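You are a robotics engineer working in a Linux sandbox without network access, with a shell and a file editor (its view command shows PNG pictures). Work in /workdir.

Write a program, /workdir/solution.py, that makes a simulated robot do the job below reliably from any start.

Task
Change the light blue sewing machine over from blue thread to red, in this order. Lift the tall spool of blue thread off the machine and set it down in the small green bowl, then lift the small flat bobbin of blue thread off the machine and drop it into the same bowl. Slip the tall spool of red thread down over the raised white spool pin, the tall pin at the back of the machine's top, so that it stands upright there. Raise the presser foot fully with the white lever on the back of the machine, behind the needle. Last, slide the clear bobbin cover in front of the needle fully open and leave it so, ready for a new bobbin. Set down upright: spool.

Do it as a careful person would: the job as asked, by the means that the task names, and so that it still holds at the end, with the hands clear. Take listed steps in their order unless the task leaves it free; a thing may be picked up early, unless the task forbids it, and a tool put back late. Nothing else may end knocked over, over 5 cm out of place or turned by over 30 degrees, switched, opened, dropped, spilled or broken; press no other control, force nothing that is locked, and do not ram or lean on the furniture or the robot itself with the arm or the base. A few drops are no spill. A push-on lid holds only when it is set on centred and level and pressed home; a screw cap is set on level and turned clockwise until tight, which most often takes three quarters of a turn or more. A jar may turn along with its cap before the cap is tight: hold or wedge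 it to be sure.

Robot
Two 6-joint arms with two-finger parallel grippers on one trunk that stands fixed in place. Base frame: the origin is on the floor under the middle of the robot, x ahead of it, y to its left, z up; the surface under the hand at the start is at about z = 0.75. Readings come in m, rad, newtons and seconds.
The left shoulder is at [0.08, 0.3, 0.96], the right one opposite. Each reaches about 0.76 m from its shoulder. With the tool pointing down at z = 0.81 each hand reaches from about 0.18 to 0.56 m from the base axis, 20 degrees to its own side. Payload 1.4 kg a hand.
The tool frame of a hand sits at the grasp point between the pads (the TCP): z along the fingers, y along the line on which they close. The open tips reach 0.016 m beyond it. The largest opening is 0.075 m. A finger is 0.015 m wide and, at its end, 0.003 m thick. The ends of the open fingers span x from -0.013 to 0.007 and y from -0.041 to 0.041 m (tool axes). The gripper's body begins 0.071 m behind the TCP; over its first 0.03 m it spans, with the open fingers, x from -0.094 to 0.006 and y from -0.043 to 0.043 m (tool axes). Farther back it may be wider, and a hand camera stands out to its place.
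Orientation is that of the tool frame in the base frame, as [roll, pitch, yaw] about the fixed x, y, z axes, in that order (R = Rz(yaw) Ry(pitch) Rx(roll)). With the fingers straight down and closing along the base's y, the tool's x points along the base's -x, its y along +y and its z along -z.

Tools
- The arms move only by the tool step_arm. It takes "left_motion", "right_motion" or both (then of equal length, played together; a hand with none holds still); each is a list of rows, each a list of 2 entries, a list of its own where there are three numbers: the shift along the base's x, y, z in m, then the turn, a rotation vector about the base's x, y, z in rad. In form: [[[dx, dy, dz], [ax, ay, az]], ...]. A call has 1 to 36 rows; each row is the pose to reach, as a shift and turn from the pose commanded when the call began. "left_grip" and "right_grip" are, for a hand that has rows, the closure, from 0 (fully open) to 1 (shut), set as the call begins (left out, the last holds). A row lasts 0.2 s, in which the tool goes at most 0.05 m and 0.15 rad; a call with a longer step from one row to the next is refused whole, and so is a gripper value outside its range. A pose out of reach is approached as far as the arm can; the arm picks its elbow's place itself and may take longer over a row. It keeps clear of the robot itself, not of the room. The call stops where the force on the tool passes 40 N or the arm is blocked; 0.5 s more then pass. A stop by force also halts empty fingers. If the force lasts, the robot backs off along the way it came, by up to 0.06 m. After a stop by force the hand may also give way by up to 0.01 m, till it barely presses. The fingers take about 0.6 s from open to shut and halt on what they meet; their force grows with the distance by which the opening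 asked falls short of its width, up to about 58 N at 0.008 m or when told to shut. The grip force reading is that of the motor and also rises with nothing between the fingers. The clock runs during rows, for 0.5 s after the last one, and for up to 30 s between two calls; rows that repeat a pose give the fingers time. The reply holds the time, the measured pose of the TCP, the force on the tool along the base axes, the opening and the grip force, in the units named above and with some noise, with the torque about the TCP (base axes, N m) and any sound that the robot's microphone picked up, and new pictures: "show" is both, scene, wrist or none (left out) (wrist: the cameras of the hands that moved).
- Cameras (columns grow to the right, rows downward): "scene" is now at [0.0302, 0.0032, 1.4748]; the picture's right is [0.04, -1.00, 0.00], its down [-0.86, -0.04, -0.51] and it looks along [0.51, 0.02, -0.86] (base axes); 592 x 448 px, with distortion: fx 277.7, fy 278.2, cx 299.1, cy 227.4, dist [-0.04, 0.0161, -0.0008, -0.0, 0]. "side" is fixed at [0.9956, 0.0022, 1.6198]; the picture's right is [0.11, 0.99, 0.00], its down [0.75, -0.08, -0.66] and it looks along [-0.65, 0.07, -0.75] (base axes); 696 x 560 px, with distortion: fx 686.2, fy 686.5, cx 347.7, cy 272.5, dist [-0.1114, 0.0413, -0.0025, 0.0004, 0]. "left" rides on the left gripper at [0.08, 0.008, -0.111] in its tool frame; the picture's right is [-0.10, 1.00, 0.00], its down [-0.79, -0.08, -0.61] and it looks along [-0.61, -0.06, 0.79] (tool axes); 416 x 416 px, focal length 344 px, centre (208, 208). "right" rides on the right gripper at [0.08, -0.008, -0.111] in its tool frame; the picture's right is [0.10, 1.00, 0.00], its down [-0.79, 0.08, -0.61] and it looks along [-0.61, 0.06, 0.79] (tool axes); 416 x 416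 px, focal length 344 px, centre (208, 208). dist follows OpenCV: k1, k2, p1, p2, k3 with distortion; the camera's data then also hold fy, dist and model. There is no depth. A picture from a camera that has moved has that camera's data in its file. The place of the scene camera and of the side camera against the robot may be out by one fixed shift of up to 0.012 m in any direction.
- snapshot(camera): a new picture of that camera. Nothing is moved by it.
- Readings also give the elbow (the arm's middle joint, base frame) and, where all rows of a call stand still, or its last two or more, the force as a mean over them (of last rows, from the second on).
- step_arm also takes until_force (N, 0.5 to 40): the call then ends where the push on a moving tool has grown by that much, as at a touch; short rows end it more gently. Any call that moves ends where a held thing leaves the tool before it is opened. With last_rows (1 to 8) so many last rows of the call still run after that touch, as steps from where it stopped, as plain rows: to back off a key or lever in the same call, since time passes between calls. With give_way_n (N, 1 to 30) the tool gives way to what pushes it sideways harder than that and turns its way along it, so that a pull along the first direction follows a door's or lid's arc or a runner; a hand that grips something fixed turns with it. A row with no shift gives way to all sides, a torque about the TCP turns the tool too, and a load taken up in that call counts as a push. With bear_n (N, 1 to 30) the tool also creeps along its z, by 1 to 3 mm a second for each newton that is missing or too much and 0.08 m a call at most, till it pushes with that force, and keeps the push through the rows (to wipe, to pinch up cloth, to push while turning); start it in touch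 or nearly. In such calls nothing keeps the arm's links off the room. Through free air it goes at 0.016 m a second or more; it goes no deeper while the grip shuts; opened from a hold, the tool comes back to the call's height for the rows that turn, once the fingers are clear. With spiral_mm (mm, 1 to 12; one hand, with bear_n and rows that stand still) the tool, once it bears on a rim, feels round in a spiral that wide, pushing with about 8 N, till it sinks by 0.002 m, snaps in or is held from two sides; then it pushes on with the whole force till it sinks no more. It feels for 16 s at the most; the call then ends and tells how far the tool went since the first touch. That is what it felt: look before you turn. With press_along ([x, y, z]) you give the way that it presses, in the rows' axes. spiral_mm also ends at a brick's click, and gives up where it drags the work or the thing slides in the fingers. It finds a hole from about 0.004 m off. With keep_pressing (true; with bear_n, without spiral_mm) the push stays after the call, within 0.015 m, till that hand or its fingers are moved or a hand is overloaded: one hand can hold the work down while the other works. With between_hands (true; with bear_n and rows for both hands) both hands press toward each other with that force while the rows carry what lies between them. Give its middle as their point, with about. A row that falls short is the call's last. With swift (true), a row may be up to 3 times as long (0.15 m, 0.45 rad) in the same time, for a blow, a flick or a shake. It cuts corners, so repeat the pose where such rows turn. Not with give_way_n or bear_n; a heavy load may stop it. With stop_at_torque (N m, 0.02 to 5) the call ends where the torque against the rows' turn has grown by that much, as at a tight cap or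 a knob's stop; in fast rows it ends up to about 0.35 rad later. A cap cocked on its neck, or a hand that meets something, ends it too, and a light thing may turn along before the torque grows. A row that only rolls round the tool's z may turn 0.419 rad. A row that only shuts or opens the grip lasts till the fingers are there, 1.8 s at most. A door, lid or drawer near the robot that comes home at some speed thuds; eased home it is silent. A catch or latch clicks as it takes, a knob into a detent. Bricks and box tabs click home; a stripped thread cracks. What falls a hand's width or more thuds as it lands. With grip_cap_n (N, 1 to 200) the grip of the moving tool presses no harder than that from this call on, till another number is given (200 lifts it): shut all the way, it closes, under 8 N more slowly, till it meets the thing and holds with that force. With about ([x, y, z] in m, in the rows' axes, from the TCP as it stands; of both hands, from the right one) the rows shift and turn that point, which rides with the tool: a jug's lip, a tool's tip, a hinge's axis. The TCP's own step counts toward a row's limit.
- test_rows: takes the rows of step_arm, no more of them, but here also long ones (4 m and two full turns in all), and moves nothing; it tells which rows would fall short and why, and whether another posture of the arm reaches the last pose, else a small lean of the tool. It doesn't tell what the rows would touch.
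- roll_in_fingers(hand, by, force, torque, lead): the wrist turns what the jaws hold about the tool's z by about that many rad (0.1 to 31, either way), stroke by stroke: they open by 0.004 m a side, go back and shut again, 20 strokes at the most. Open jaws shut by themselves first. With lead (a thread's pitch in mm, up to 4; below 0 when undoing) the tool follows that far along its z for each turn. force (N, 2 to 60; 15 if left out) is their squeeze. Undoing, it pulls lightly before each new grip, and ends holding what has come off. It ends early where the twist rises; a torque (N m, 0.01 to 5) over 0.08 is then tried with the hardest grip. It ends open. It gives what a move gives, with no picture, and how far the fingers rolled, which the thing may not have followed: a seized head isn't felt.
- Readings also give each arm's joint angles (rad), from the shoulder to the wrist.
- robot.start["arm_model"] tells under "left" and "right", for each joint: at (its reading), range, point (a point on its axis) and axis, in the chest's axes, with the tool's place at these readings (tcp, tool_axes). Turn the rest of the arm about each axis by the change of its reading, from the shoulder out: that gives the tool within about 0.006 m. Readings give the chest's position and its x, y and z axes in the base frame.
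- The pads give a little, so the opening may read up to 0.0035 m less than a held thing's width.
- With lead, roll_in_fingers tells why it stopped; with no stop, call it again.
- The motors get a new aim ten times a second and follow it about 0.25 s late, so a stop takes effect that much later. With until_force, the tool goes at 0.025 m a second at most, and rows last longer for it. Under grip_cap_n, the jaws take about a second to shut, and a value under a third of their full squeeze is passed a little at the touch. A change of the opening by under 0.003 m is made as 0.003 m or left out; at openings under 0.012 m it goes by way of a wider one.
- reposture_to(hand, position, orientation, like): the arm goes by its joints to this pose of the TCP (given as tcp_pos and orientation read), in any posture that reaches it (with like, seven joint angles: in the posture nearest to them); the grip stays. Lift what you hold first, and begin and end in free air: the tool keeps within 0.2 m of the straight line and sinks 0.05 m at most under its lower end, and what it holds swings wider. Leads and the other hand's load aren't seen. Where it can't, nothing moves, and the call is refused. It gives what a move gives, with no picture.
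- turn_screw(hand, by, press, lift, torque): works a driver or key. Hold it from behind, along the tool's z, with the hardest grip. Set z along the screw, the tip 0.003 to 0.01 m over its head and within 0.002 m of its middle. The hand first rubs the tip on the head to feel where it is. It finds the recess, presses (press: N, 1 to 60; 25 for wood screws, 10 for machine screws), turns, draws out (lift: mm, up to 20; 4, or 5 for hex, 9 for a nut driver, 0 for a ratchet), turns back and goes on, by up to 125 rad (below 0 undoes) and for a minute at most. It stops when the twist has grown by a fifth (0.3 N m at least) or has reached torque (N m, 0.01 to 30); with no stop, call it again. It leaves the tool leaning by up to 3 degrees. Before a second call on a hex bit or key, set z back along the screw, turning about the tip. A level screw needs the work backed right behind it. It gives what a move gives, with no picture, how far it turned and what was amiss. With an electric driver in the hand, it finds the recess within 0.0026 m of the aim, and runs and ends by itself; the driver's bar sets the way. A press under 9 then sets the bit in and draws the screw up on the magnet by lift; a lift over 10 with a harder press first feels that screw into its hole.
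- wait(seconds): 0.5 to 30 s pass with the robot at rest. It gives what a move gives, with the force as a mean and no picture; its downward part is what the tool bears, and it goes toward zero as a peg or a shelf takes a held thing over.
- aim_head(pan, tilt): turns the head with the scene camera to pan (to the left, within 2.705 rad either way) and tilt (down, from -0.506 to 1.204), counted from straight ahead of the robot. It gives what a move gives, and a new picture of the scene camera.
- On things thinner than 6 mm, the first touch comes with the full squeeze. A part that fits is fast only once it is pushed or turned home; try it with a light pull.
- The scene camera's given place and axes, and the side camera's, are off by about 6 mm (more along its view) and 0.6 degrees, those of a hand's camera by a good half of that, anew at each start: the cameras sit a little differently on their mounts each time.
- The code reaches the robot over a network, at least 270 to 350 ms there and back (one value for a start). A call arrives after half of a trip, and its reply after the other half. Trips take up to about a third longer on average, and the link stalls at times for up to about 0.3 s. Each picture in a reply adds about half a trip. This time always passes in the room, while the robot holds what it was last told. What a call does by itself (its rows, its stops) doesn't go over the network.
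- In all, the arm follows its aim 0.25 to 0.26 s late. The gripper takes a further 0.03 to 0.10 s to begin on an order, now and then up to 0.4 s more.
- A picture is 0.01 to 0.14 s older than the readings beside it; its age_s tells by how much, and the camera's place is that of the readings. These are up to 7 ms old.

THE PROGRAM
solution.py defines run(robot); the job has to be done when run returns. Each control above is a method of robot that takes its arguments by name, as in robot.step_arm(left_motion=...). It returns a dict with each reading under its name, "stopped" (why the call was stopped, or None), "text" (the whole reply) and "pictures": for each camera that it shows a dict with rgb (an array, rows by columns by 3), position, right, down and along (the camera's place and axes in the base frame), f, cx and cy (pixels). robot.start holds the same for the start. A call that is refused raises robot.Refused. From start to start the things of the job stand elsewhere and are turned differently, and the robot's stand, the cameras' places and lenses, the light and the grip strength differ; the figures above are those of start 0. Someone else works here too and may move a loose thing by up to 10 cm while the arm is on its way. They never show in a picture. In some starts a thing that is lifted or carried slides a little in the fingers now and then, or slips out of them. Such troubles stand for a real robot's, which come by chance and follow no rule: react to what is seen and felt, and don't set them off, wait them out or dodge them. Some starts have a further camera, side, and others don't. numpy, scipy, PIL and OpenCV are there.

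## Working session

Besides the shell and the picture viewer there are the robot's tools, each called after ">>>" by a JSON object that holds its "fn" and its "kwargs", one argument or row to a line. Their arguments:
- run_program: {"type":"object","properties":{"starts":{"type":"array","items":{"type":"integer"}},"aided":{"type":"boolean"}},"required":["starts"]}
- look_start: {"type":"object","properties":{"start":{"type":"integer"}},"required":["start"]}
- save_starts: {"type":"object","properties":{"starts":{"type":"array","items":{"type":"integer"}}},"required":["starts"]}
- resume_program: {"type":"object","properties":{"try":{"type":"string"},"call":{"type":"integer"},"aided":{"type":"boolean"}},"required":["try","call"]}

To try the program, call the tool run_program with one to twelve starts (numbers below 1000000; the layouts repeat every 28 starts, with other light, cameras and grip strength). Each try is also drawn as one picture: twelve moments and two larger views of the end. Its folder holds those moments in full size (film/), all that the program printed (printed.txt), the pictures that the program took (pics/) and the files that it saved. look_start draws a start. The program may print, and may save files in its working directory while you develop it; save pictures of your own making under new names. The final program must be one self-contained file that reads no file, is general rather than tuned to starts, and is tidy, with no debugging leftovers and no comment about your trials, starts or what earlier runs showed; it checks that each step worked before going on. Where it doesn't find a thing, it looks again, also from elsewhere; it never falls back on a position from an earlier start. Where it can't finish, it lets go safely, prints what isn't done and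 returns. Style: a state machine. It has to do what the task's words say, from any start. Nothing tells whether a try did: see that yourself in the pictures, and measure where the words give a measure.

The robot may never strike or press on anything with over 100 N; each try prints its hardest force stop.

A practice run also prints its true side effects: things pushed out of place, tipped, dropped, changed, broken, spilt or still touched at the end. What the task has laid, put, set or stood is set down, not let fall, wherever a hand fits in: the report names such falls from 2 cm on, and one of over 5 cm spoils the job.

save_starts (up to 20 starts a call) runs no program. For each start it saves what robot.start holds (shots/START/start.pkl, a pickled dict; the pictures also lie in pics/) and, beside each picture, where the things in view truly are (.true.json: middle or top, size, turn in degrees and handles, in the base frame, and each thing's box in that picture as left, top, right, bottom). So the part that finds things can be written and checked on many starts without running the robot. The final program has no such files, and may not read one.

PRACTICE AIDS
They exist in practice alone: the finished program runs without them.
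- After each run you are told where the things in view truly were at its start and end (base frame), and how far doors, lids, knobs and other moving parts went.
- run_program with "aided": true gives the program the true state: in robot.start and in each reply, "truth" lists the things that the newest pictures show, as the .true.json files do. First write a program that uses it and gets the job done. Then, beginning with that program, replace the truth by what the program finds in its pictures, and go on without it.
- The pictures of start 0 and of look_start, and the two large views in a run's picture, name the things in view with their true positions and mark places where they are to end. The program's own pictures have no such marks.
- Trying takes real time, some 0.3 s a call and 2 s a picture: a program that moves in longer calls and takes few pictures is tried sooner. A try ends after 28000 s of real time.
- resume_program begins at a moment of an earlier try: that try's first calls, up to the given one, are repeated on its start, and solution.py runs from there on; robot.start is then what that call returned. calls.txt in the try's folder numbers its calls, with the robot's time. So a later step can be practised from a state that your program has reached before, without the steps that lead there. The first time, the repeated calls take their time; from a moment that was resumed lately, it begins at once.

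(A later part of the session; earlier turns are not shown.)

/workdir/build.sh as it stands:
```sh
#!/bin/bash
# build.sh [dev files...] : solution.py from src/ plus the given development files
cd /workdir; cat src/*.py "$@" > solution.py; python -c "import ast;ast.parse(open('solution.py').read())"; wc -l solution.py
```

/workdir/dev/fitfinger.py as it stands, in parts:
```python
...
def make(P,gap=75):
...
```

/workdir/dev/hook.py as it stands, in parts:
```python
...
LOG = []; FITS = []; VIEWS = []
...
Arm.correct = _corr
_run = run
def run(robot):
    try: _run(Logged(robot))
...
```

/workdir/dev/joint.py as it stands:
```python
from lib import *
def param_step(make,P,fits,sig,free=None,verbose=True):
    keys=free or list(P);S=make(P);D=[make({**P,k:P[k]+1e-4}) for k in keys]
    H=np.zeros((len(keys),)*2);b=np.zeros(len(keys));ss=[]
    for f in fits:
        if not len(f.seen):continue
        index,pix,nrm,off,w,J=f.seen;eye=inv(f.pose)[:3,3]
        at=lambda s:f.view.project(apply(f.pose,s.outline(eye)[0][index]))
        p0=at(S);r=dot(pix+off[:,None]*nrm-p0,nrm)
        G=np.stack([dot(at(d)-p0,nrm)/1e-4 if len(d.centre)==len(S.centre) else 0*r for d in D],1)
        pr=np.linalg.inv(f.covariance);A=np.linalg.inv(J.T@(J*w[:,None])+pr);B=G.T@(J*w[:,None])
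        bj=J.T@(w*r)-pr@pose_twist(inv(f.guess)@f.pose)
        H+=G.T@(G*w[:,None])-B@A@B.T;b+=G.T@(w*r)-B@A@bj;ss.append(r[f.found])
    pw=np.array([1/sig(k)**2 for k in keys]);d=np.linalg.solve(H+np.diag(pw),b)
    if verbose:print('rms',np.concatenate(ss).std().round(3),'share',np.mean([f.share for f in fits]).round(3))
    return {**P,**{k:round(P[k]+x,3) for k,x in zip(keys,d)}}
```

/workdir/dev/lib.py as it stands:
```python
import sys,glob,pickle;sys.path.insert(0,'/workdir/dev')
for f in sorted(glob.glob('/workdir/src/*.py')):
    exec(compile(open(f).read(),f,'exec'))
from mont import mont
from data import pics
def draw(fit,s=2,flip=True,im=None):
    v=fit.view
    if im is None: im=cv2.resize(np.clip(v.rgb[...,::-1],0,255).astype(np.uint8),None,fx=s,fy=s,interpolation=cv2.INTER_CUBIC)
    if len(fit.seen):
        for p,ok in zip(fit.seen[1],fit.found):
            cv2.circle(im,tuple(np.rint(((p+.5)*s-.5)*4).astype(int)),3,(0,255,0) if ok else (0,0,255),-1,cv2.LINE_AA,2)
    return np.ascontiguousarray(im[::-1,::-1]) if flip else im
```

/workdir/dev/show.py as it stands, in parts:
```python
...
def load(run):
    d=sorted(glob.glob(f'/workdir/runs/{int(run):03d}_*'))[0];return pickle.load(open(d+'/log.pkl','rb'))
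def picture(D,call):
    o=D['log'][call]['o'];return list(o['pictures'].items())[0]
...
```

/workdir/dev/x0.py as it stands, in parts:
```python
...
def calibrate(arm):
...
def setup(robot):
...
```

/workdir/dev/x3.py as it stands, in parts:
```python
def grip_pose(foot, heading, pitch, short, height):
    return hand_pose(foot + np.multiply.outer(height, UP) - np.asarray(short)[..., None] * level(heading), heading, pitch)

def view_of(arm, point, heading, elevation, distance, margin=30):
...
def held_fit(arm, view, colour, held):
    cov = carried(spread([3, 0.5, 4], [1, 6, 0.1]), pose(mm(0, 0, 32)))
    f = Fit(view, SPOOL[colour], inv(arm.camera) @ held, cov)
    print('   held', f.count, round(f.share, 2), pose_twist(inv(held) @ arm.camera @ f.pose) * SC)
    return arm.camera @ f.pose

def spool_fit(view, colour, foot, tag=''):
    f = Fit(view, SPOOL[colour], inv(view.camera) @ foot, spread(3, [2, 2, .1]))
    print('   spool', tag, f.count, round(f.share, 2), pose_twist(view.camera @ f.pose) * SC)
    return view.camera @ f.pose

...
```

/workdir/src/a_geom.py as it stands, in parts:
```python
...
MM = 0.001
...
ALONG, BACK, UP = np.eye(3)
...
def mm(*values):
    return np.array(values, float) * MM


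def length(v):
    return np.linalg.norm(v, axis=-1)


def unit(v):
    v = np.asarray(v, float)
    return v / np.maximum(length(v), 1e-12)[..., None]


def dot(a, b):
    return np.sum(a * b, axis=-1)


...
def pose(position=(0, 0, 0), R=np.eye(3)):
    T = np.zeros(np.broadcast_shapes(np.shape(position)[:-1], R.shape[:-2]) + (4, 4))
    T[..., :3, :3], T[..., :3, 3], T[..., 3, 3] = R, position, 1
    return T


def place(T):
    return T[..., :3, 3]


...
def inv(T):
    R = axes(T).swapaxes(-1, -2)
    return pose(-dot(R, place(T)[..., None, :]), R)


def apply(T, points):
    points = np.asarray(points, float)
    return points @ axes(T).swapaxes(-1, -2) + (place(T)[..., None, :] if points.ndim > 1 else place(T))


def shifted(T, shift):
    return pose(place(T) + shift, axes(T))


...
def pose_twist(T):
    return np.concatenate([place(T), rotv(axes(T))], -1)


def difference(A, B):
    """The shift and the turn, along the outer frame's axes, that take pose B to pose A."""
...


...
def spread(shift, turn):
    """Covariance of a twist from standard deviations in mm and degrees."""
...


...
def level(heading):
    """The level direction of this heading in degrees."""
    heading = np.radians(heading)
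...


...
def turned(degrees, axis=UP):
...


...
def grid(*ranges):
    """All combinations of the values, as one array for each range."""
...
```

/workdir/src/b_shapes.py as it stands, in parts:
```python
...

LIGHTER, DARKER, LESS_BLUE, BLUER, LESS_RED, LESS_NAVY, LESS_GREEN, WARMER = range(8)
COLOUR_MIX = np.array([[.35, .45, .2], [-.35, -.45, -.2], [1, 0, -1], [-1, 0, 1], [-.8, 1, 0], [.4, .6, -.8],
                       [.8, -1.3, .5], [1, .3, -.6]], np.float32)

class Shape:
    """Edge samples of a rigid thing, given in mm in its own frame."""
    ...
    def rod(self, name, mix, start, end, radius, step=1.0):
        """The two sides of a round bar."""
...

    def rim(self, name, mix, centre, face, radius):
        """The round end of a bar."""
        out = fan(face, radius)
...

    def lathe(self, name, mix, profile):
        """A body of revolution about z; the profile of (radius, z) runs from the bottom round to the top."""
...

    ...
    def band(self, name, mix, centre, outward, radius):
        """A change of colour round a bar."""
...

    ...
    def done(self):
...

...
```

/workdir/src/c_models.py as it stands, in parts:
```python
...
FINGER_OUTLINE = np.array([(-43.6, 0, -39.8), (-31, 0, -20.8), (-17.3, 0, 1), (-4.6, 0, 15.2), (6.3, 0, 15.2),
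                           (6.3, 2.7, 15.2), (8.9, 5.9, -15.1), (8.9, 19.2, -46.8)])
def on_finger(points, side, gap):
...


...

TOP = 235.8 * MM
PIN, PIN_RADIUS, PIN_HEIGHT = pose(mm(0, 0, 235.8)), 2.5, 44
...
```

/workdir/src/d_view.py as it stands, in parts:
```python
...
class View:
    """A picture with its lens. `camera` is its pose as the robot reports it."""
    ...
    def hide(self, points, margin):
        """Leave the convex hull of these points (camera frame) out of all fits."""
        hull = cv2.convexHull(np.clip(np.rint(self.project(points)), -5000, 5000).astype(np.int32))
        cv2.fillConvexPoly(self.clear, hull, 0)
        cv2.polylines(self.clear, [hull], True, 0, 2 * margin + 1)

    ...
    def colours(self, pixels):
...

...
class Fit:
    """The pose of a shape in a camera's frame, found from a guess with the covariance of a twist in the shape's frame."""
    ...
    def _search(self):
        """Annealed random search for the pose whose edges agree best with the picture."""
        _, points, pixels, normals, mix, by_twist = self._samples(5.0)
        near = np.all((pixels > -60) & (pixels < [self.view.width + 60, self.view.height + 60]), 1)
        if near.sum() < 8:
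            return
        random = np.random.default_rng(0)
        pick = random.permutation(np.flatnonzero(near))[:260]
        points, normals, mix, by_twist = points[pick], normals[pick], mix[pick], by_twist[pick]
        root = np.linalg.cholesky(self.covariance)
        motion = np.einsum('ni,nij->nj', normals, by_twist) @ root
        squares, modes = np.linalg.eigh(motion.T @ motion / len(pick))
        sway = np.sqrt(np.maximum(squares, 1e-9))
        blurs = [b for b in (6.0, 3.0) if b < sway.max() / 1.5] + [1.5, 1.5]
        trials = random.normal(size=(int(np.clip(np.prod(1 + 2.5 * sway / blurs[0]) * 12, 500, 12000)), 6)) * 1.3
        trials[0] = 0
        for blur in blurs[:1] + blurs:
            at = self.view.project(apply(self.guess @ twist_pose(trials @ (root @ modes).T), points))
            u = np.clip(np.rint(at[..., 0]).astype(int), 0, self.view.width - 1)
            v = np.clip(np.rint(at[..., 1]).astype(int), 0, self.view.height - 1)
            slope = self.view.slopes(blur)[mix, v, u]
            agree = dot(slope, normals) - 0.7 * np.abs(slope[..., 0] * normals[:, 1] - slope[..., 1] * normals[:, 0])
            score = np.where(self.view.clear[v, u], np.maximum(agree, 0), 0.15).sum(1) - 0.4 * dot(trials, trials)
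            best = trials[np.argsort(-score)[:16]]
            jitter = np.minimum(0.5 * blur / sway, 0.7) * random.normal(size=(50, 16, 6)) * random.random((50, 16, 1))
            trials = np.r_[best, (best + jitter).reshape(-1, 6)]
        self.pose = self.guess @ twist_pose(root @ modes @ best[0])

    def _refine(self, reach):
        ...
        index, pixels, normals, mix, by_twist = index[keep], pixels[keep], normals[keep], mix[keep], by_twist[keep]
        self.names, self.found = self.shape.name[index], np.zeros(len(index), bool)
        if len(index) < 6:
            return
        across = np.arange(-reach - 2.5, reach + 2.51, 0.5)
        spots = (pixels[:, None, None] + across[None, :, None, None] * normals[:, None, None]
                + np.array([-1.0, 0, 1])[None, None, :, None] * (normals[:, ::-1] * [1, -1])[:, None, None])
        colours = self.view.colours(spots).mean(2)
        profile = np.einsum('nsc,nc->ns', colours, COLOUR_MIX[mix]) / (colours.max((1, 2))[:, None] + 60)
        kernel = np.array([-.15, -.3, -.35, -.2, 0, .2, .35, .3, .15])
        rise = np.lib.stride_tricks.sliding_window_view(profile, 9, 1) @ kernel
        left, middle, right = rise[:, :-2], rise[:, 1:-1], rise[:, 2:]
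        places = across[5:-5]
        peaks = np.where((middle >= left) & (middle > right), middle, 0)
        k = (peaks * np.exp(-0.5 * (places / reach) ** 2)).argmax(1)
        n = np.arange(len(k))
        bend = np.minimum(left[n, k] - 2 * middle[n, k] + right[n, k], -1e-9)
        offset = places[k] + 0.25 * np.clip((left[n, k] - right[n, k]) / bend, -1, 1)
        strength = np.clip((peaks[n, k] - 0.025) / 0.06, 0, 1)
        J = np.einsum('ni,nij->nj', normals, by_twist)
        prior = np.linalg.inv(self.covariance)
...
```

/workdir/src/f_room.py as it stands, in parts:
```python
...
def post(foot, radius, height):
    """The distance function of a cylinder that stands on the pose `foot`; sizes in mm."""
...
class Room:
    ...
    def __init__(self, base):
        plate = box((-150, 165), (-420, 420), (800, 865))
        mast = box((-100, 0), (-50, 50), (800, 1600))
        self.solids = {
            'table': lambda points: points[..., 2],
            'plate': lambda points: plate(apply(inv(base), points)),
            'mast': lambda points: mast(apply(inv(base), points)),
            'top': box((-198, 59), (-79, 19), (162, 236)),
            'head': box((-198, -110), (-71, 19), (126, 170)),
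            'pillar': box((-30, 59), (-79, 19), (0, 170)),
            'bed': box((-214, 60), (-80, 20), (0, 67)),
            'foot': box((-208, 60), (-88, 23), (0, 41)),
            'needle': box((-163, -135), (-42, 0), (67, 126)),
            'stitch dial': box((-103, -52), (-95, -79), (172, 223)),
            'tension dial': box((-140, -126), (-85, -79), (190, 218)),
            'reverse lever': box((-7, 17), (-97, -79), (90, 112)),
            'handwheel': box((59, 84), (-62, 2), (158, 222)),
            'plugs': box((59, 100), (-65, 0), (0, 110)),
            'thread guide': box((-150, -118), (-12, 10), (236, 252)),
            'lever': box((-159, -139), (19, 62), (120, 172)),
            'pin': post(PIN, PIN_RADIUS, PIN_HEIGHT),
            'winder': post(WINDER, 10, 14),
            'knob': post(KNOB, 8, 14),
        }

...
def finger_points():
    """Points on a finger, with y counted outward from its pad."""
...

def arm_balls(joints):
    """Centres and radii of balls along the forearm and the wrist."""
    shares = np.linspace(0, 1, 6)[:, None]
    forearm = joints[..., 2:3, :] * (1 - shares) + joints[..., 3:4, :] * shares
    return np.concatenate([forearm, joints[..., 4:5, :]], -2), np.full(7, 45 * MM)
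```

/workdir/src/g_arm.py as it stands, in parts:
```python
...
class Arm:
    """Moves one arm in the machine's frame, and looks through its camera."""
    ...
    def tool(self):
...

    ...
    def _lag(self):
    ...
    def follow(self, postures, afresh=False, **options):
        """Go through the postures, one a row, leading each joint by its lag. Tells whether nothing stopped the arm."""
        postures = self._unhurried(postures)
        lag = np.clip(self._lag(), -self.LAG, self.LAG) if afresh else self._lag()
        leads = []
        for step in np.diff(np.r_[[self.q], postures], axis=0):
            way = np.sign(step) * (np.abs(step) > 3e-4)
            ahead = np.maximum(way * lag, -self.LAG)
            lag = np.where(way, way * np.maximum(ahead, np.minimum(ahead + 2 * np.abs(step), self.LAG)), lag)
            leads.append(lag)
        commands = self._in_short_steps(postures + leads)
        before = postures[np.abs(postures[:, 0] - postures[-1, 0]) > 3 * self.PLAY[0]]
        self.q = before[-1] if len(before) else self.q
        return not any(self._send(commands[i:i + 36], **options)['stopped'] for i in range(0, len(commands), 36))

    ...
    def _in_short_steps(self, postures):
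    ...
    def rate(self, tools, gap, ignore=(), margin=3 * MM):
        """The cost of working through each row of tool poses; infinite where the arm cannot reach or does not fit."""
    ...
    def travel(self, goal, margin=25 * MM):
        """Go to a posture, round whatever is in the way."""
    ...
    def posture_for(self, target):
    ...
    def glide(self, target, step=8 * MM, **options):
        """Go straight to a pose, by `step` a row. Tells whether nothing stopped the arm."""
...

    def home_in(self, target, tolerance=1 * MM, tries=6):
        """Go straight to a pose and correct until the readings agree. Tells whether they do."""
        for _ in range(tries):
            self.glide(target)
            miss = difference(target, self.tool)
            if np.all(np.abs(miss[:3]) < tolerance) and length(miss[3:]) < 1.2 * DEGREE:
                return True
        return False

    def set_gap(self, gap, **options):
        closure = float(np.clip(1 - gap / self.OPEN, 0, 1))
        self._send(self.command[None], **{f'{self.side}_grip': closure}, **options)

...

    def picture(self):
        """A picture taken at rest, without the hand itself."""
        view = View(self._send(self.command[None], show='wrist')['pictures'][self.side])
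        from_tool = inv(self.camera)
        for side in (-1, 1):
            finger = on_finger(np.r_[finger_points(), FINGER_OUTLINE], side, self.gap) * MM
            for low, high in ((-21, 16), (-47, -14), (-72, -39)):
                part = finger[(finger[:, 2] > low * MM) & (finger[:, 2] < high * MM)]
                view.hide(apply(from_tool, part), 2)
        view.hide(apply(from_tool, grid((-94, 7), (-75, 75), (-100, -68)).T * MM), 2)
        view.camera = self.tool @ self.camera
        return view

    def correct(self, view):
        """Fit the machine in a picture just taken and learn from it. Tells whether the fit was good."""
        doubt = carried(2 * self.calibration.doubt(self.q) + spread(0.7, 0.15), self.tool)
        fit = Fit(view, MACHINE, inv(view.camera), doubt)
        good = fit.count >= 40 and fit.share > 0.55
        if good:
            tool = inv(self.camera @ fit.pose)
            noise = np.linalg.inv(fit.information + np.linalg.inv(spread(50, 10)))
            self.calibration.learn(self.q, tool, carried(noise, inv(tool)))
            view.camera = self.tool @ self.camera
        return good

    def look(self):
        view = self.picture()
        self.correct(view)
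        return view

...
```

View /tmp/m.png

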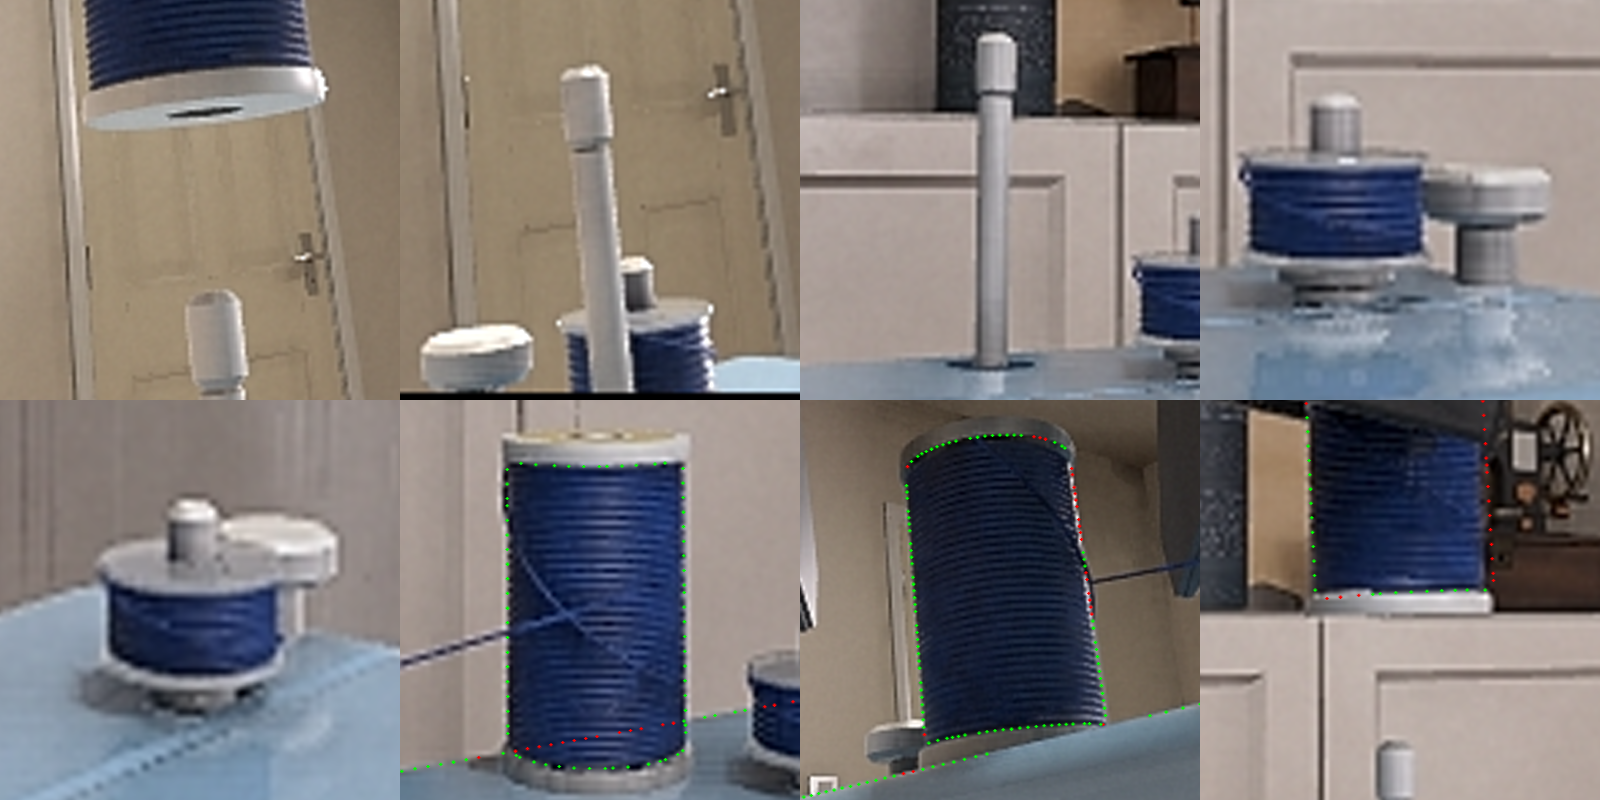

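```bash
cd /workdir; python - <<'EOF'
p='src/b_shapes.py';s=open(p).read()
s=s.replace('''LIGHTER, DARKER, LESS_BLUE, BLUER, LESS_RED, LESS_NAVY, LESS_GREEN, WARMER = range(8)''','''LIGHTER, DARKER, LESS_BLUE, BLUER, LESS_RED, LESS_NAVY, LESS_GREEN, WARMER, ANY_CHANGE = range(9)''')
s=s.replace('''[.8, -1.3, .5], [1, .3, -.6]], np.float32)''','''[.8, -1.3, .5], [1, .3, -.6], [.2, .3, .5]], np.float32)''')
open(p,'w').write(s)
p='src/d_view.py';s=open(p).read()
s=s.replace('''            agree = dot(slope, normals) - 0.7 * np.abs(slope[..., 0] * normals[:, 1] - slope[..., 1] * normals[:, 0])
''','''            rise, aslant = dot(slope, normals), dot(slope, normals[:, ::-1] * [1, -1])
            agree = np.where(mix == ANY_CHANGE, np.abs(rise), rise) - 0.7 * np.abs(aslant)
''')
s=s.replace('''        profile = np.einsum('nsc,nc->ns', colours, COLOUR_MIX[mix]) / (colours.max((1, 2))[:, None] + 60)
        kernel = np.array([-.15, -.3, -.35, -.2, 0, .2, .35, .3, .15])
        rise = np.lib.stride_tricks.sliding_window_view(profile, 9, 1) @ kernel
''','''        kernel = np.array([-.15, -.3, -.35, -.2, 0, .2, .35, .3, .15])
        change = np.lib.stride_tricks.sliding_window_view(colours / (colours.max((1, 2), keepdims=True) + 60), 9, 1) @ kernel
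        rise = np.where((mix == ANY_CHANGE)[:, None], 0.7 * length(change), dot(change, COLOUR_MIX[mix][:, None]))
''')
open(p,'w').write(s)
EOF
cd dev; cat >> show.py <<'EOF'
def getview(D,call):
    V=[v for v in D['views'] if v['call']==call][0];v=View(picture(D,call)[1]);v.clear=V['clear'].copy();v.camera=V['camera'];return v
EOF
cat > /tmp/t.py <<'EOF'
from show import *
from joint import param_step
np.set_printoptions(linewidth=220, suppress=True, precision=2)
D={r:load(r) for r in (7,11)}
def solve(make,P,views,sig=3,n=5):
    for it in range(n):
        S=make(P);fits=[Fit(v,S,inv(v.camera),spread(.4,.001),search=False) for v in views]
        P=param_step(make,P,fits,lambda k:sig,verbose=it==n-1)
    print({k:float(v) for k,v in P.items()},[(f.count,round(f.share,2),(pose_twist(f.view.camera@f.pose)[:3]*1e3).round(1).tolist()) for f in fits]);return P,fits
def spool(P):
    s=Shape();c=np.array([P['x'],P['y'],0])
    s.rod('side',LESS_NAVY,c+241*UP,c+275*UP,P['r']);s.band('f',LESS_NAVY,c+P['hi']*UP,UP,P['r']);s.band('f',LESS_NAVY,c+P['lo']*UP,-UP,P['r']);return s.done()
solve(spool,dict(x=0,y=0,r=12.2,lo=239,hi=276.5),[getview(D[r],c) for r,c in ((11,21),(11,24),(11,28),(7,13),(7,32),(11,13),(11,17),(11,5),(11,9),(7,5),(7,9),(7,24),(7,28))])
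def pin(P):
    s=Shape();c=np.array([P['x'],P['y'],0])
    s.rod('shaft',ANY_CHANGE,c+240*UP,c+271*UP,P['r']);s.rod('cap',ANY_CHANGE,c+274*UP,c+280*UP,P['rc']);s.rim('top',ANY_CHANGE,c+P['top']*UP,UP,1.5);return s.done()
solve(pin,dict(x=0,y=0,r=2.4,rc=2.8,top=282),[getview(D[r],c) for r,c in ((11,32),(11,33),(11,35),(11,37),(11,39),(11,41),(11,43))])
def bob(P):
    s=Shape();c=np.array([P['x'],P['y'],0])
    s.rod('side',LESS_NAVY,c+243*UP,c+249*UP,P['r']);s.band('f',LESS_NAVY,c+P['hi']*UP,UP,P['r']);s.band('f',LESS_NAVY,c+P['lo']*UP,-UP,P['r'])
    s.rod('sp',ANY_CHANGE,c+252.5*UP,c+256*UP,P['rs']);s.rim('top',ANY_CHANGE,c+P['top']*UP,UP,1.5);return s.done()
solve(bob,dict(x=20,y=-23,r=9.4,lo=241,hi=250,rs=2.8,top=258),[getview(D[r],c) for r,c in ((11,21),(11,33),(11,37),(11,39),(11,41),(11,43),(7,32))])
def knob(P):
    s=Shape();c=np.array([P['x'],P['y'],0])
    s.rod('side',ANY_CHANGE,c+246*UP,c+249*UP,P['r'],.5);s.rim('top',ANY_CHANGE,c+P['top']*UP,UP,P['r']-1);s.rod('stem',ANY_CHANGE,c+238*UP,c+243*UP,P['rs']);return s.done()
solve(knob,dict(x=40,y=-20,r=7.5,rs=3.5,top=250),[getview(D[r],c) for r,c in ((11,21),(11,33),(11,37),(11,41),(11,35),(7,32),(7,13))])
EOF
python < /tmp/t.py
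```

```text
rms 0.397 share 0.839
{'x': -0.307, 'y': 0.337, 'r': 11.752, 'lo': 239.107, 'hi': 277.136} [(60, 0.95, [-0.1, -0.0, -0.1]), (79, 0.92, [-0.2, 0.1, 0.0]), (88, 0.82, [0.1, -0.2, -0.2]), (77, 0.86, [0.2, 0.5, -0.3]), (55, 0.96, [-0.2, 0.2, -0.3]), (14, 0.48, [-0.0, -0.1, 0.1]), (26, 0.63, [0.0, 0.0, -0.1]), (31, 1.0, [0.1, -0.1, 0.2]), (39, 0.95, [0.2, -0.5, 0.1]), (18, 0.6, [0.0, -0.0, 0.3]), (32, 0.76, [0.0, -0.0, 0.2]), (30, 0.97, [0.0, 0.1, 0.1]), (38, 1.0, [0.0, 0.0, 0.0])]
rms 0.315 share 0.9
{'x': -0.47, 'y': 0.556, 'r': 2.374, 'rc': 2.835, 'top': 282.214} [(21, 0.81, [-0.2, -0.2, -0.0]), (38, 0.88, [-0.1, 0.0, 0.0]), (48, 0.96, [0.3, 0.4, 0.0]), (37, 0.82, [-0.2, 0.1, -0.0]), (38, 0.97, [0.1, -0.1, 0.0]), (45, 0.96, [-0.2, 0.1, -0.0]), (34, 0.89, [0.3, -0.4, 0.0])]
rms 0.305 share 0.964
{'x': 18.76, 'y': -23.563, 'r': 8.832, 'lo': 241.549, 'hi': 249.928, 'rs': 2.828, 'top': 257.089} [(35, 1.0, [-0.0, -0.0, -0.1]), (36, 0.97, [-0.1, 0.0, -0.1]), (37, 0.95, [-0.1, 0.0, 0.0]), (31, 0.97, [-0.0, 0.1, 0.1]), (35, 0.92, [0.0, -0.0, -0.1]), (30, 0.97, [0.0, -0.0, -0.0]), (31, 0.97, [0.1, 0.0, 0.2])]
rms 0.481 share 0.787
{'x': 40.959, 'y': -19.742, 'r': 7.037, 'rs': 3.385, 'top': 249.448} [(14, 0.82, [-0.0, 0.0, 0.0]), (16, 0.94, [-0.1, 0.1, 0.0]), (19, 0.9, [0.0, -0.0, -0.2]), (17, 0.85, [0.1, -0.1, -0.3]), (10, 0.67, [0.1, 0.1, -0.0]), (17, 0.89, [-0.0, 0.1, 0.3]), (9, 0.43, [-0.1, -0.1, -0.1])]
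```

```bash
cd /workdir; python - <<'EOF'
p='src/c_models.py';s=open(p).read()
a=s.index('TOP = 235.8')
s=s[:a]+'''TOP = 236 * MM
PIN, PIN_RADIUS, PIN_HEIGHT = pose(mm(-0.4, 0.5, 236)), 2.85, 46.2
WINDER = pose(mm(19.2, -23.1, 240))
KNOB = pose(mm(41, -19.7, 236))
BOWL_WALL = np.array([(0, 6), (24, 6), (40, 12), (52, 26), (58, 44)], float)
BOWL_OUTSIDE = [(28, 4), (40, 9), (49, 17), (55, 27), (58.5, 38), (59.3, 44.5), (58, 46), (55, 46)]


def bowl_shape():
    shape = Shape()
    shape.lathe('wall', LESS_GREEN, np.array(BOWL_OUTSIDE, float))
    return shape.done()


def pin_shape():
    shape = Shape()
    shape.rod('shaft', ANY_CHANGE, 4 * UP, 35 * UP, 2.4)
    shape.rod('cap', ANY_CHANGE, 38 * UP, 44 * UP, PIN_RADIUS)
    shape.rim('cap', ANY_CHANGE, PIN_HEIGHT * UP, UP, 1.5)
    return shape.done()


def reel_shape(mix, radius, low, high):
    """Thread wound between two flanges."""
    shape = Shape()
    shape.rod('side', mix, (low + 1) * UP, (high - 1) * UP, radius)
    shape.band('flange', mix, high * UP, UP, radius)
    shape.band('flange', mix, low * UP, -UP, radius)
    return shape.done()


BOWL, BARE_PIN, BOBBIN = bowl_shape(), pin_shape(), reel_shape(LESS_NAVY, 8.85, 1.5, 9.9)
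SPOOL = {'blue': reel_shape(LESS_NAVY, 11.8, 3.1, 41.1), 'red': reel_shape(LESS_RED, 11.8, 3.1, 41.1)}


'''
open(p,'w').write(s)

p='src/f_room.py';s=open(p).read()
s=s.replace("""            'winder': post(WINDER, 10, 14),
            'knob': post(KNOB, 8, 14),""","""            'bobbin': post(WINDER, 10, 11.5),
            'spindle': post(WINDER, 3, 17),
            'knob': post(KNOB, 7.5, 14),""")
s=s.replace('''def arm_balls(joints):''','''def hand_hulls(gap, camera):
    """The corners, in the tool frame, of convex pieces that make up a hand; the camera's arm comes last."""
    hulls = [grid((-94, 7), (-75, 75), (-100, -68)).T * MM]
    for side in (-1, 1):
        finger = on_finger(np.r_[finger_points(), FINGER_OUTLINE], side, gap)
        hulls += [finger[(finger[:, 2] > low) & (finger[:, 2] < high)] * MM for low, high in ((-21, 16), (-47, -14), (-72, -39))]
    return hulls + [np.r_[apply(camera, grid((-15, 15), (-15, 15), (-27, 2)).T * MM), grid((0,), (-8, 8), (-120, -140)).T * MM]]


def arm_balls(joints):''')
open(p,'w').write(s)

p='src/d_view.py';s=open(p).read()
s=s.replace('''        """Leave the convex hull of these points (camera frame) out of all fits."""
        hull''','''        """Leave the convex hull of these points out of all fits."""
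        points = apply(inv(self.camera), points)
        if points[:, 2].max() < 0.02:
            return
        hull''')
open(p,'w').write(s)

p='src/g_arm.py';s=open(p).read()
a=s.index('        from_tool = inv(self.camera)');b=s.index('    def correct(self')
s=s[:a]+'''        view.camera = self.tool @ self.camera
        for hull in hand_hulls(self.gap, self.camera)[:-1]:
            view.hide(apply(self.tool, hull), 2)
        for hull in hand_hulls(self.other.gap, self.other.camera) if beside_other else ():
            view.hide(apply(self.other.tool, hull), 4)
        return view

'''+s[b:]
s=s.replace('''    def picture(self):
        """A picture taken at rest, without the hand itself."""''','''    def picture(self, beside_other=False):
        """A picture taken at rest, without the hand itself and, if asked, without the other hand."""''')
s=s.replace('''    def look(self):
        view = self.picture()''','''    def look(self, beside_other=False):
        view = self.picture(beside_other)''')
a=s.index('    def home_in(');b=s.index('    def set_gap(')
s=s[:a]+'''    def nudge(self, target, point=(0, 0, 0)):
        """A small correction, for the place of a point of the tool above all. The first joint sits out the finest."""
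        now, *nudged = self.calibration.tool(self.q + 1e-4 * np.eye(7, 6, -1)) @ pose(point)
        miss = difference(target @ pose(point), now)
        weights = 1 / np.r_[mm(0.3, 0.3, 0.3), np.radians([1, 1, 3])]
        freedom = np.array([0.03 * (length(miss[:3]) > 5 * MM), 0.05, 0.08, 0.05, 0.04, 0.03])
        J = difference(np.array(nudged), now) / 1e-4 * weights * freedom[:, None]
        step = freedom * np.linalg.solve(J @ J.T + np.eye(6), J @ (miss * weights))
        return self.follow(self.q + np.outer([0.5, 1], step))

    def home_in(self, target, tolerance=1 * MM, point=(0, 0, 0), tries=6):
        """Go straight to a pose and correct until the readings agree. Tells whether they do."""
        miss = lambda: length(apply(target, point) - apply(self.tool, point))
        free = miss() < 5 * MM or self.glide(target)
        for _ in range(tries):
            if free and miss() > tolerance:
                free = self.nudge(target, point)
        return free and miss() <= tolerance

'''+s[b:]
s=s.replace('''        commands = self._in_short_steps(postures + leads)
''','''        commands = self._in_short_steps((postures + leads)[[*range(len(leads)), -1]])
''')
s=s.replace("view.camera = self.tool @ self.camera\n        return good","view.camera = self.tool @ self.camera\n        return good")
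open(p,'w').write(s)
p='dev/hook.py';s=open(p).read()
s=s.replace("_run = run\n","""_nudge = Arm.nudge
def _ndg(s, target, point=(0, 0, 0)):
    m = lambda: (apply(s.tool, point) - apply(target, point)) * 1e3
    a, q = m(), s.q; r = _nudge(s, target, point); print('     nudge', a, '->', m(), 'dq', (s.q - q) * 1e3, 'lag', s._lag() * 1e3); return r
Arm.nudge = _ndg
_run = run
""")
open(p,'w').write(s)
EOF
cat > dev/x4.py <<'EOF'
def across(view, foot):
    pin = Fit(view, BARE_PIN, inv(view.camera) @ PIN, spread([1.5, 1.5, 1], [.3, .3, .01]))
    n = unit(np.cross(UP, place(PIN) - place(view.camera)))
    d = place(foot) - apply(view.camera @ pin.pose, PIN_HEIGHT * MM * UP)
    print('   pin', pin.count, round(pin.share, 2), (place(view.camera @ pin.pose) - place(PIN)) * 1e3, 'across %.2f up %.2f' % (d @ n * 1e3, d[2] * 1e3))
    return n, d

def measure(L, R, held):
    v = L.look(); held = held_fit(L, v, 'blue', held)
    n1, d1 = across(v, L.tool @ held)
    v = R.look(True); foot = spool_fit(v, 'blue', L.tool @ held)
    n2, d2 = across(v, foot)
    e = np.linalg.solve([n1, n2, UP], [n1 @ d1, n2 @ d2, (d1[2] + d2[2]) / 2])
    kin = place(L.tool @ held) - apply(PIN, PIN_HEIGHT * MM * UP)
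    tr = [t for t in LOG[-1]['o']['truth'] if t['name'] in ('thread spool', 'spool pin') and t['centre'][2] > .95]
    print('  => offset', e * 1e3, 'kin', kin * 1e3, [(t['centre'], t.get('tilt'), t.get('now')) for t in tr], 'F', L.force)
    return held, e

def run(robot):
    (L, R), room = setup(robot)
    room.solids['spool'] = post(PIN, 13, 44)
    calibrate(R); calibrate(L)
    view_of(R, mm(0, 0, 275), 65, 5, 200); spool_fit(R.look(), 'blue', PIN)
    h, p, d = grid(range(-70, 0, 5), range(0, 45, 3), (0, 4, 8))
    G = grip_pose(place(PIN), h, p, d * MM, 33 * MM + 0 * h)
    keys = np.stack([shifted(G, -45 * MM * level(h) + 8 * MM * UP), G, shifted(G, 58 * MM * UP)], 1)
    cost = L.rate(keys, 55 * MM, ignore=('spool',)) + d / 10 + np.abs(p - 25) / 30
    i = cost.argmin(); print('grip', h[i], p[i], d[i], cost[i])
    pre, g, up = keys[i]
    L.travel(L.posture_for(pre), 15 * MM)
    spool_fit(L.look(), 'blue', PIN)
    del room.solids['spool']
    L.set_gap(55 * MM)
    print('home', L.home_in(g))
    L.set_gap(0, grip_cap_n=20)
    held = inv(L.tool) @ PIN @ turned(h[i])
    L.glide(up, 4 * MM)
    held = held_fit(L, L.look(), 'blue', held)
    for want in ((0, 0), (1.5, 0), (0, 2.2), (3, 0), (-7, 0)):
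        print('==== offset', want)
        goal = mm(*want, 4)
        L.glide(shifted(PIN, goal + PIN_HEIGHT * MM * UP) @ turned(h[i]) @ inv(held), 3 * MM)
        for k in range(4):
            held, e = measure(L, R, held)
            if length((e - goal)[:2]) < 0.5 * MM: break
            L.home_in(shifted(L.tool, goal - e), 0.4 * MM, place(held), 4)
        top = L.tool
        for depth in (7, 12):
            T = shifted(top, -depth * MM * UP)
            L.glide(T, 1.5 * MM); print('  down', depth, 'miss', (apply(L.tool, place(held)) - apply(T, place(held))) * 1e3)
            held, e = measure(L, R, held)
        L.glide(shifted(top, 6 * MM * UP), 3 * MM)
EOF
./build.sh dev/x0.py dev/x3.py dev/x4.py dev/hook.py
```

```text
1286 solution.py
```

>>> {"fn": "run_program", "kwargs": {
  "starts": [38],
  "aided": true
}}

```text
start 38: the program ran to its end; ended at 298 s after 168 calls; force stops 0; side effects: spool pin was changed; spool blue is still touched; picture: runs/012_start38/film.png
truly, at the start (base frame, m): thread spool middle [0.65, -0.033, 1.008], turned 0.0 degrees; small bowl middle [0.335, -0.189, 0.773], turned -94.0 degrees; wound bobbin middle [0.67, -0.056, 0.996], turned 0.0 degrees; thread spool middle [0.713, 0.114, 0.772], turned -57.0 degrees; spool pin seat top [0.65, -0.033, 0.986], turned 0.0 degrees; presser foot lever middle [0.501, 0.009, 0.885], turned to -0.0 degrees (shut 0.0, open 55.0); empty bobbin middle [0.545, -0.35, 0.756], turned 0.0 degrees; wound bobbin middle [0.535, -0.23, 0.756], turned 0.0 degrees; stitch dial middle [0.574, -0.12, 0.947], turned to 40.0 degrees (shut 0.0, open 280.0); presser foot middle [0.5, -0.038, 0.843], slid to -0.0 (shut 0.0, open 0.008); dotted cotton patch middle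 [0.602, -0.486, 0.751], its own corners [[0.539, -0.574, 0.751], [0.667, -0.568, 0.751], [0.662, -0.401, 0.751], [0.535, -0.408, 0.752]], 100% lying open; sewing machine middle [0.573, -0.063, 0.875], turned 0.0 degrees; reverse lever middle [0.655, -0.113, 0.851], slid to -0.0 (shut 0.0, open 0.012); accessory drawer middle [0.615, -0.085, 0.767], slid to 0.0 (shut 0.0, open 0.06); thread spool middle [0.725, -0.34, 0.772], turned 0.0 degrees; power switch middle [0.713, -0.091, 0.853], slid to -0.0 (shut 0.0, open 0.01)
truly, at the end (base frame, m): thread spool middle [0.64, -0.031, 1.073], turned 1.0 degrees; small bowl middle [0.335, -0.189, 0.773], turned -94.0 degrees; wound bobbin middle [0.67, -0.056, 0.996], turned 0.0 degrees; thread spool middle [0.713, 0.114, 0.772], turned -57.0 degrees; spool pin seat top [0.65, -0.033, 0.986], turned 0.0 degrees; presser foot lever middle [0.501, 0.009, 0.885], turned to -0.0 degrees (shut 0.0, open 55.0); spool pin middle [0.65, -0.033, 1.003], slid to 0.0256 (shut 0.0, open 0.032); winder spindle middle [0.67, -0.056, 0.995], turned to 0.0 degrees (shut 0.0, open 360.0); stitch dial middle [0.574, -0.12, 0.947], turned to 40.0 degrees (shut 0.0, open 280.0); bobbin winder middle [0.67, -0.056, 0.987], slid to 0.0 (shut 0.0, open 0.006); handwheel middle [0.72, -0.063, 0.94], turned to 0.0 degrees (shut 0.0, open 360.0); sewing machine middle [0.573, -0.063, 0.875], turned 0.0 degrees; reverse lever middle [0.655, -0.113, 0.851], slid to -0.0 (shut 0.0, open 0.012); power switch middle [0.713, -0.091, 0.853], slid to -0.0 (shut 0.0, open 0.01); presser foot middle [0.5, -0.038, 0.843], slid to -0.0 (shut 0.0, open 0.008); pedal plug middle [0.718, -0.085, 0.809], turned 90.0 degrees
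truly, parts that move: presser foot lever turns from 0 (shut) to 55 (open) degrees: -0 at the start, -0 to -0 on the way, -0 at the end; stitch dial turns from 0 (shut) to 280 (open) degrees: 40 at the start, 40 to 40 on the way, 40 at the end; presser foot slides from 0 (shut) to 8 (open) mm: -0 at the start, -0 to -0 on the way, -0 at the end; reverse lever slides from 0 (shut) to 12 (open) mm: -0 at the start, -0 to -0 on the way, -0 at the end; accessory drawer slides from 0 (shut) to 60 (open) mm: 0 at the start, 0 to 0 on the way, 0 at the end; power switch slides from 0 (shut) to 10 (open) mm: -0 at the start, -0 to -0 on the way, -0 at the end; handwheel turns from 0 (shut) to 360 (open) degrees: -0 at the start, -0 to -0 on the way, 0 at the end; bobbin cover slides from 0 (shut) to 34 (open) mm: 0 at the start, 0 to 0 on the way, 0 at the end
 [-0.2 -0.2  0.4] dq [  0.  -10.9   3.  -10.2   0.3   0.9] lag [ -3.  -17.1  -1.4  -1.3  -6.7  -0.4]
     nudge [-0.2 -0.2  0.4] -> [-0.6 -0.3  0.5] dq [ 0.  -0.9  1.6 -0.7 -1.8 -0.5] lag [ -3.  -16.2   3.   -6.4   2.2   2.5]
     nudge [-0.6 -0.3  0.5] -> [ 0.2  0.4 -0.8] dq [ 0.   0.5  3.5 -3.2  6.   1.1] lag [ -3.  -10.5   2.2  -5.2   2.5   4.6]
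  #156 left fit 31 0.61 BAD moved [0. 0. 0. 0. 0. 0.] at [-10.    3.2 317. ] h-42 p19
   held 57 0.88 [-0.1  0.  -0.1 -0.   0.3  0. ]
   pin 38 0.64 [-0.2 -0.4  0. ] across -4.00 up 3.07
  #157 right fit 135 0.89 ok moved [-0.  0. -0. -0. -0. -0.] at [-56.5 -77.2 299.1] h56 p33
   spool  25 0.83 [ -8.7   3.1 285.   -0.7  -2.  -43.1]
   pin 19 0.45 [-2.1  1.4 -0.1] across 5.80 up 2.95
  => offset [-6.6  0.7  3. ] kin [-7.3  0.8  3.1] [([0.641, -0.03, 1.057], 1, None), ([0.65, -0.033, 1.006], None, 0.0283)] F [ 1.9 -1.1  0.5]
     nudge [ 0.4  0.7 -1. ] -> [-0.7 -0.3  0.9] dq [ 0.  -0.5 -6.1  6.3 -8.1 -0. ] lag [-3.  -9.2 -2.8 -5.  -1.8  4.3]
     nudge [-0.7 -0.3  0.9] -> [0.2 1.  1.3] dq [ 0.  -0.7 -0.5  1.1  8.7 -0.7] lag [-3.  -2.  -2.9 -7.1 -1.8  1.7]
     nudge [0.2 1.  1.3] -> [0.3 0.7 2.4] dq [ 0.   0.5 -3.8  1.4 -0.9  0.6] lag [ -3.    6.4   0.6 -10.4  -9.8   1.1]
     nudge [0.3 0.7 2.4] -> [ 0.3 -0.6  0.6] dq [ 0.   2.2  5.1 -9.  -6.5  0.2] lag [-3.  12.7  2.6 -3.6 -8.   0.2]
  down 7 miss [-0.5 -0.2 -4.6]
  #163 left fit 48 0.62 ok moved [ 0.3 -0.   0.2 -0.  -0.   0. ] at [-10.1   1.6 307.1] h-43 p19
   held 57 0.88 [-0.1 -0.  -0.  -0.1  0.  -0. ]
   pin 56 0.76 [-0.4 -1.  -0.3] across -4.82 up -6.49
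  #164 right fit 137 0.90 ok moved [-0.  0. -0.  0.  0. -0.] at [-56.3 -77.2 298.9] h56 p33
   spool  31 1.0 [ -9.1   2.1 275.1  -1.   -1.  -43.7]
   pin 19 0.43 [-2.   1.4  0. ] across 5.56 up -7.14
  => offset [-6.9 -0.1 -6.8] kin [-7.7 -0.7 -6.8] [([0.641, -0.031, 1.048], 0, None), ([0.65, -0.033, 1.005], None, 0.0271)] F [ 2.1 -3.5  2.7]
  down 12 miss [ 0.9 -0.5 -0.3]
  #166 left fit 47 0.59 ok moved [ 0.   0.  -0.1  0.   0.  -0. ] at [ -9.2   1.8 306.1] h-43 p19
   held 58 0.89 [-0.1 -0.  -0.  -0.   0.1 -0. ]
   pin 56 0.76 [-0.  -0.5  0.5] across -4.60 up -8.36
  #167 right fit 136 0.89 ok moved [-0.  0. -0.  0.  0. -0.] at [-56.3 -77.2 298.8] h56 p33
   spool  30 1.0 [ -7.8   2.3 273.5  -0.8  -1.5 -43.5]
   pin 38 0.83 [ 0.3 -0.2  0. ] across 7.34 up -8.74
  => offset [-8.1  1.3 -8.6] kin [-6.4 -0.7 -7.8] [([0.641, -0.031, 1.046], 1, None), ([0.65, -0.033, 1.003], None, 0.0256)] F [ 4.3 -2.3  1. ]
```

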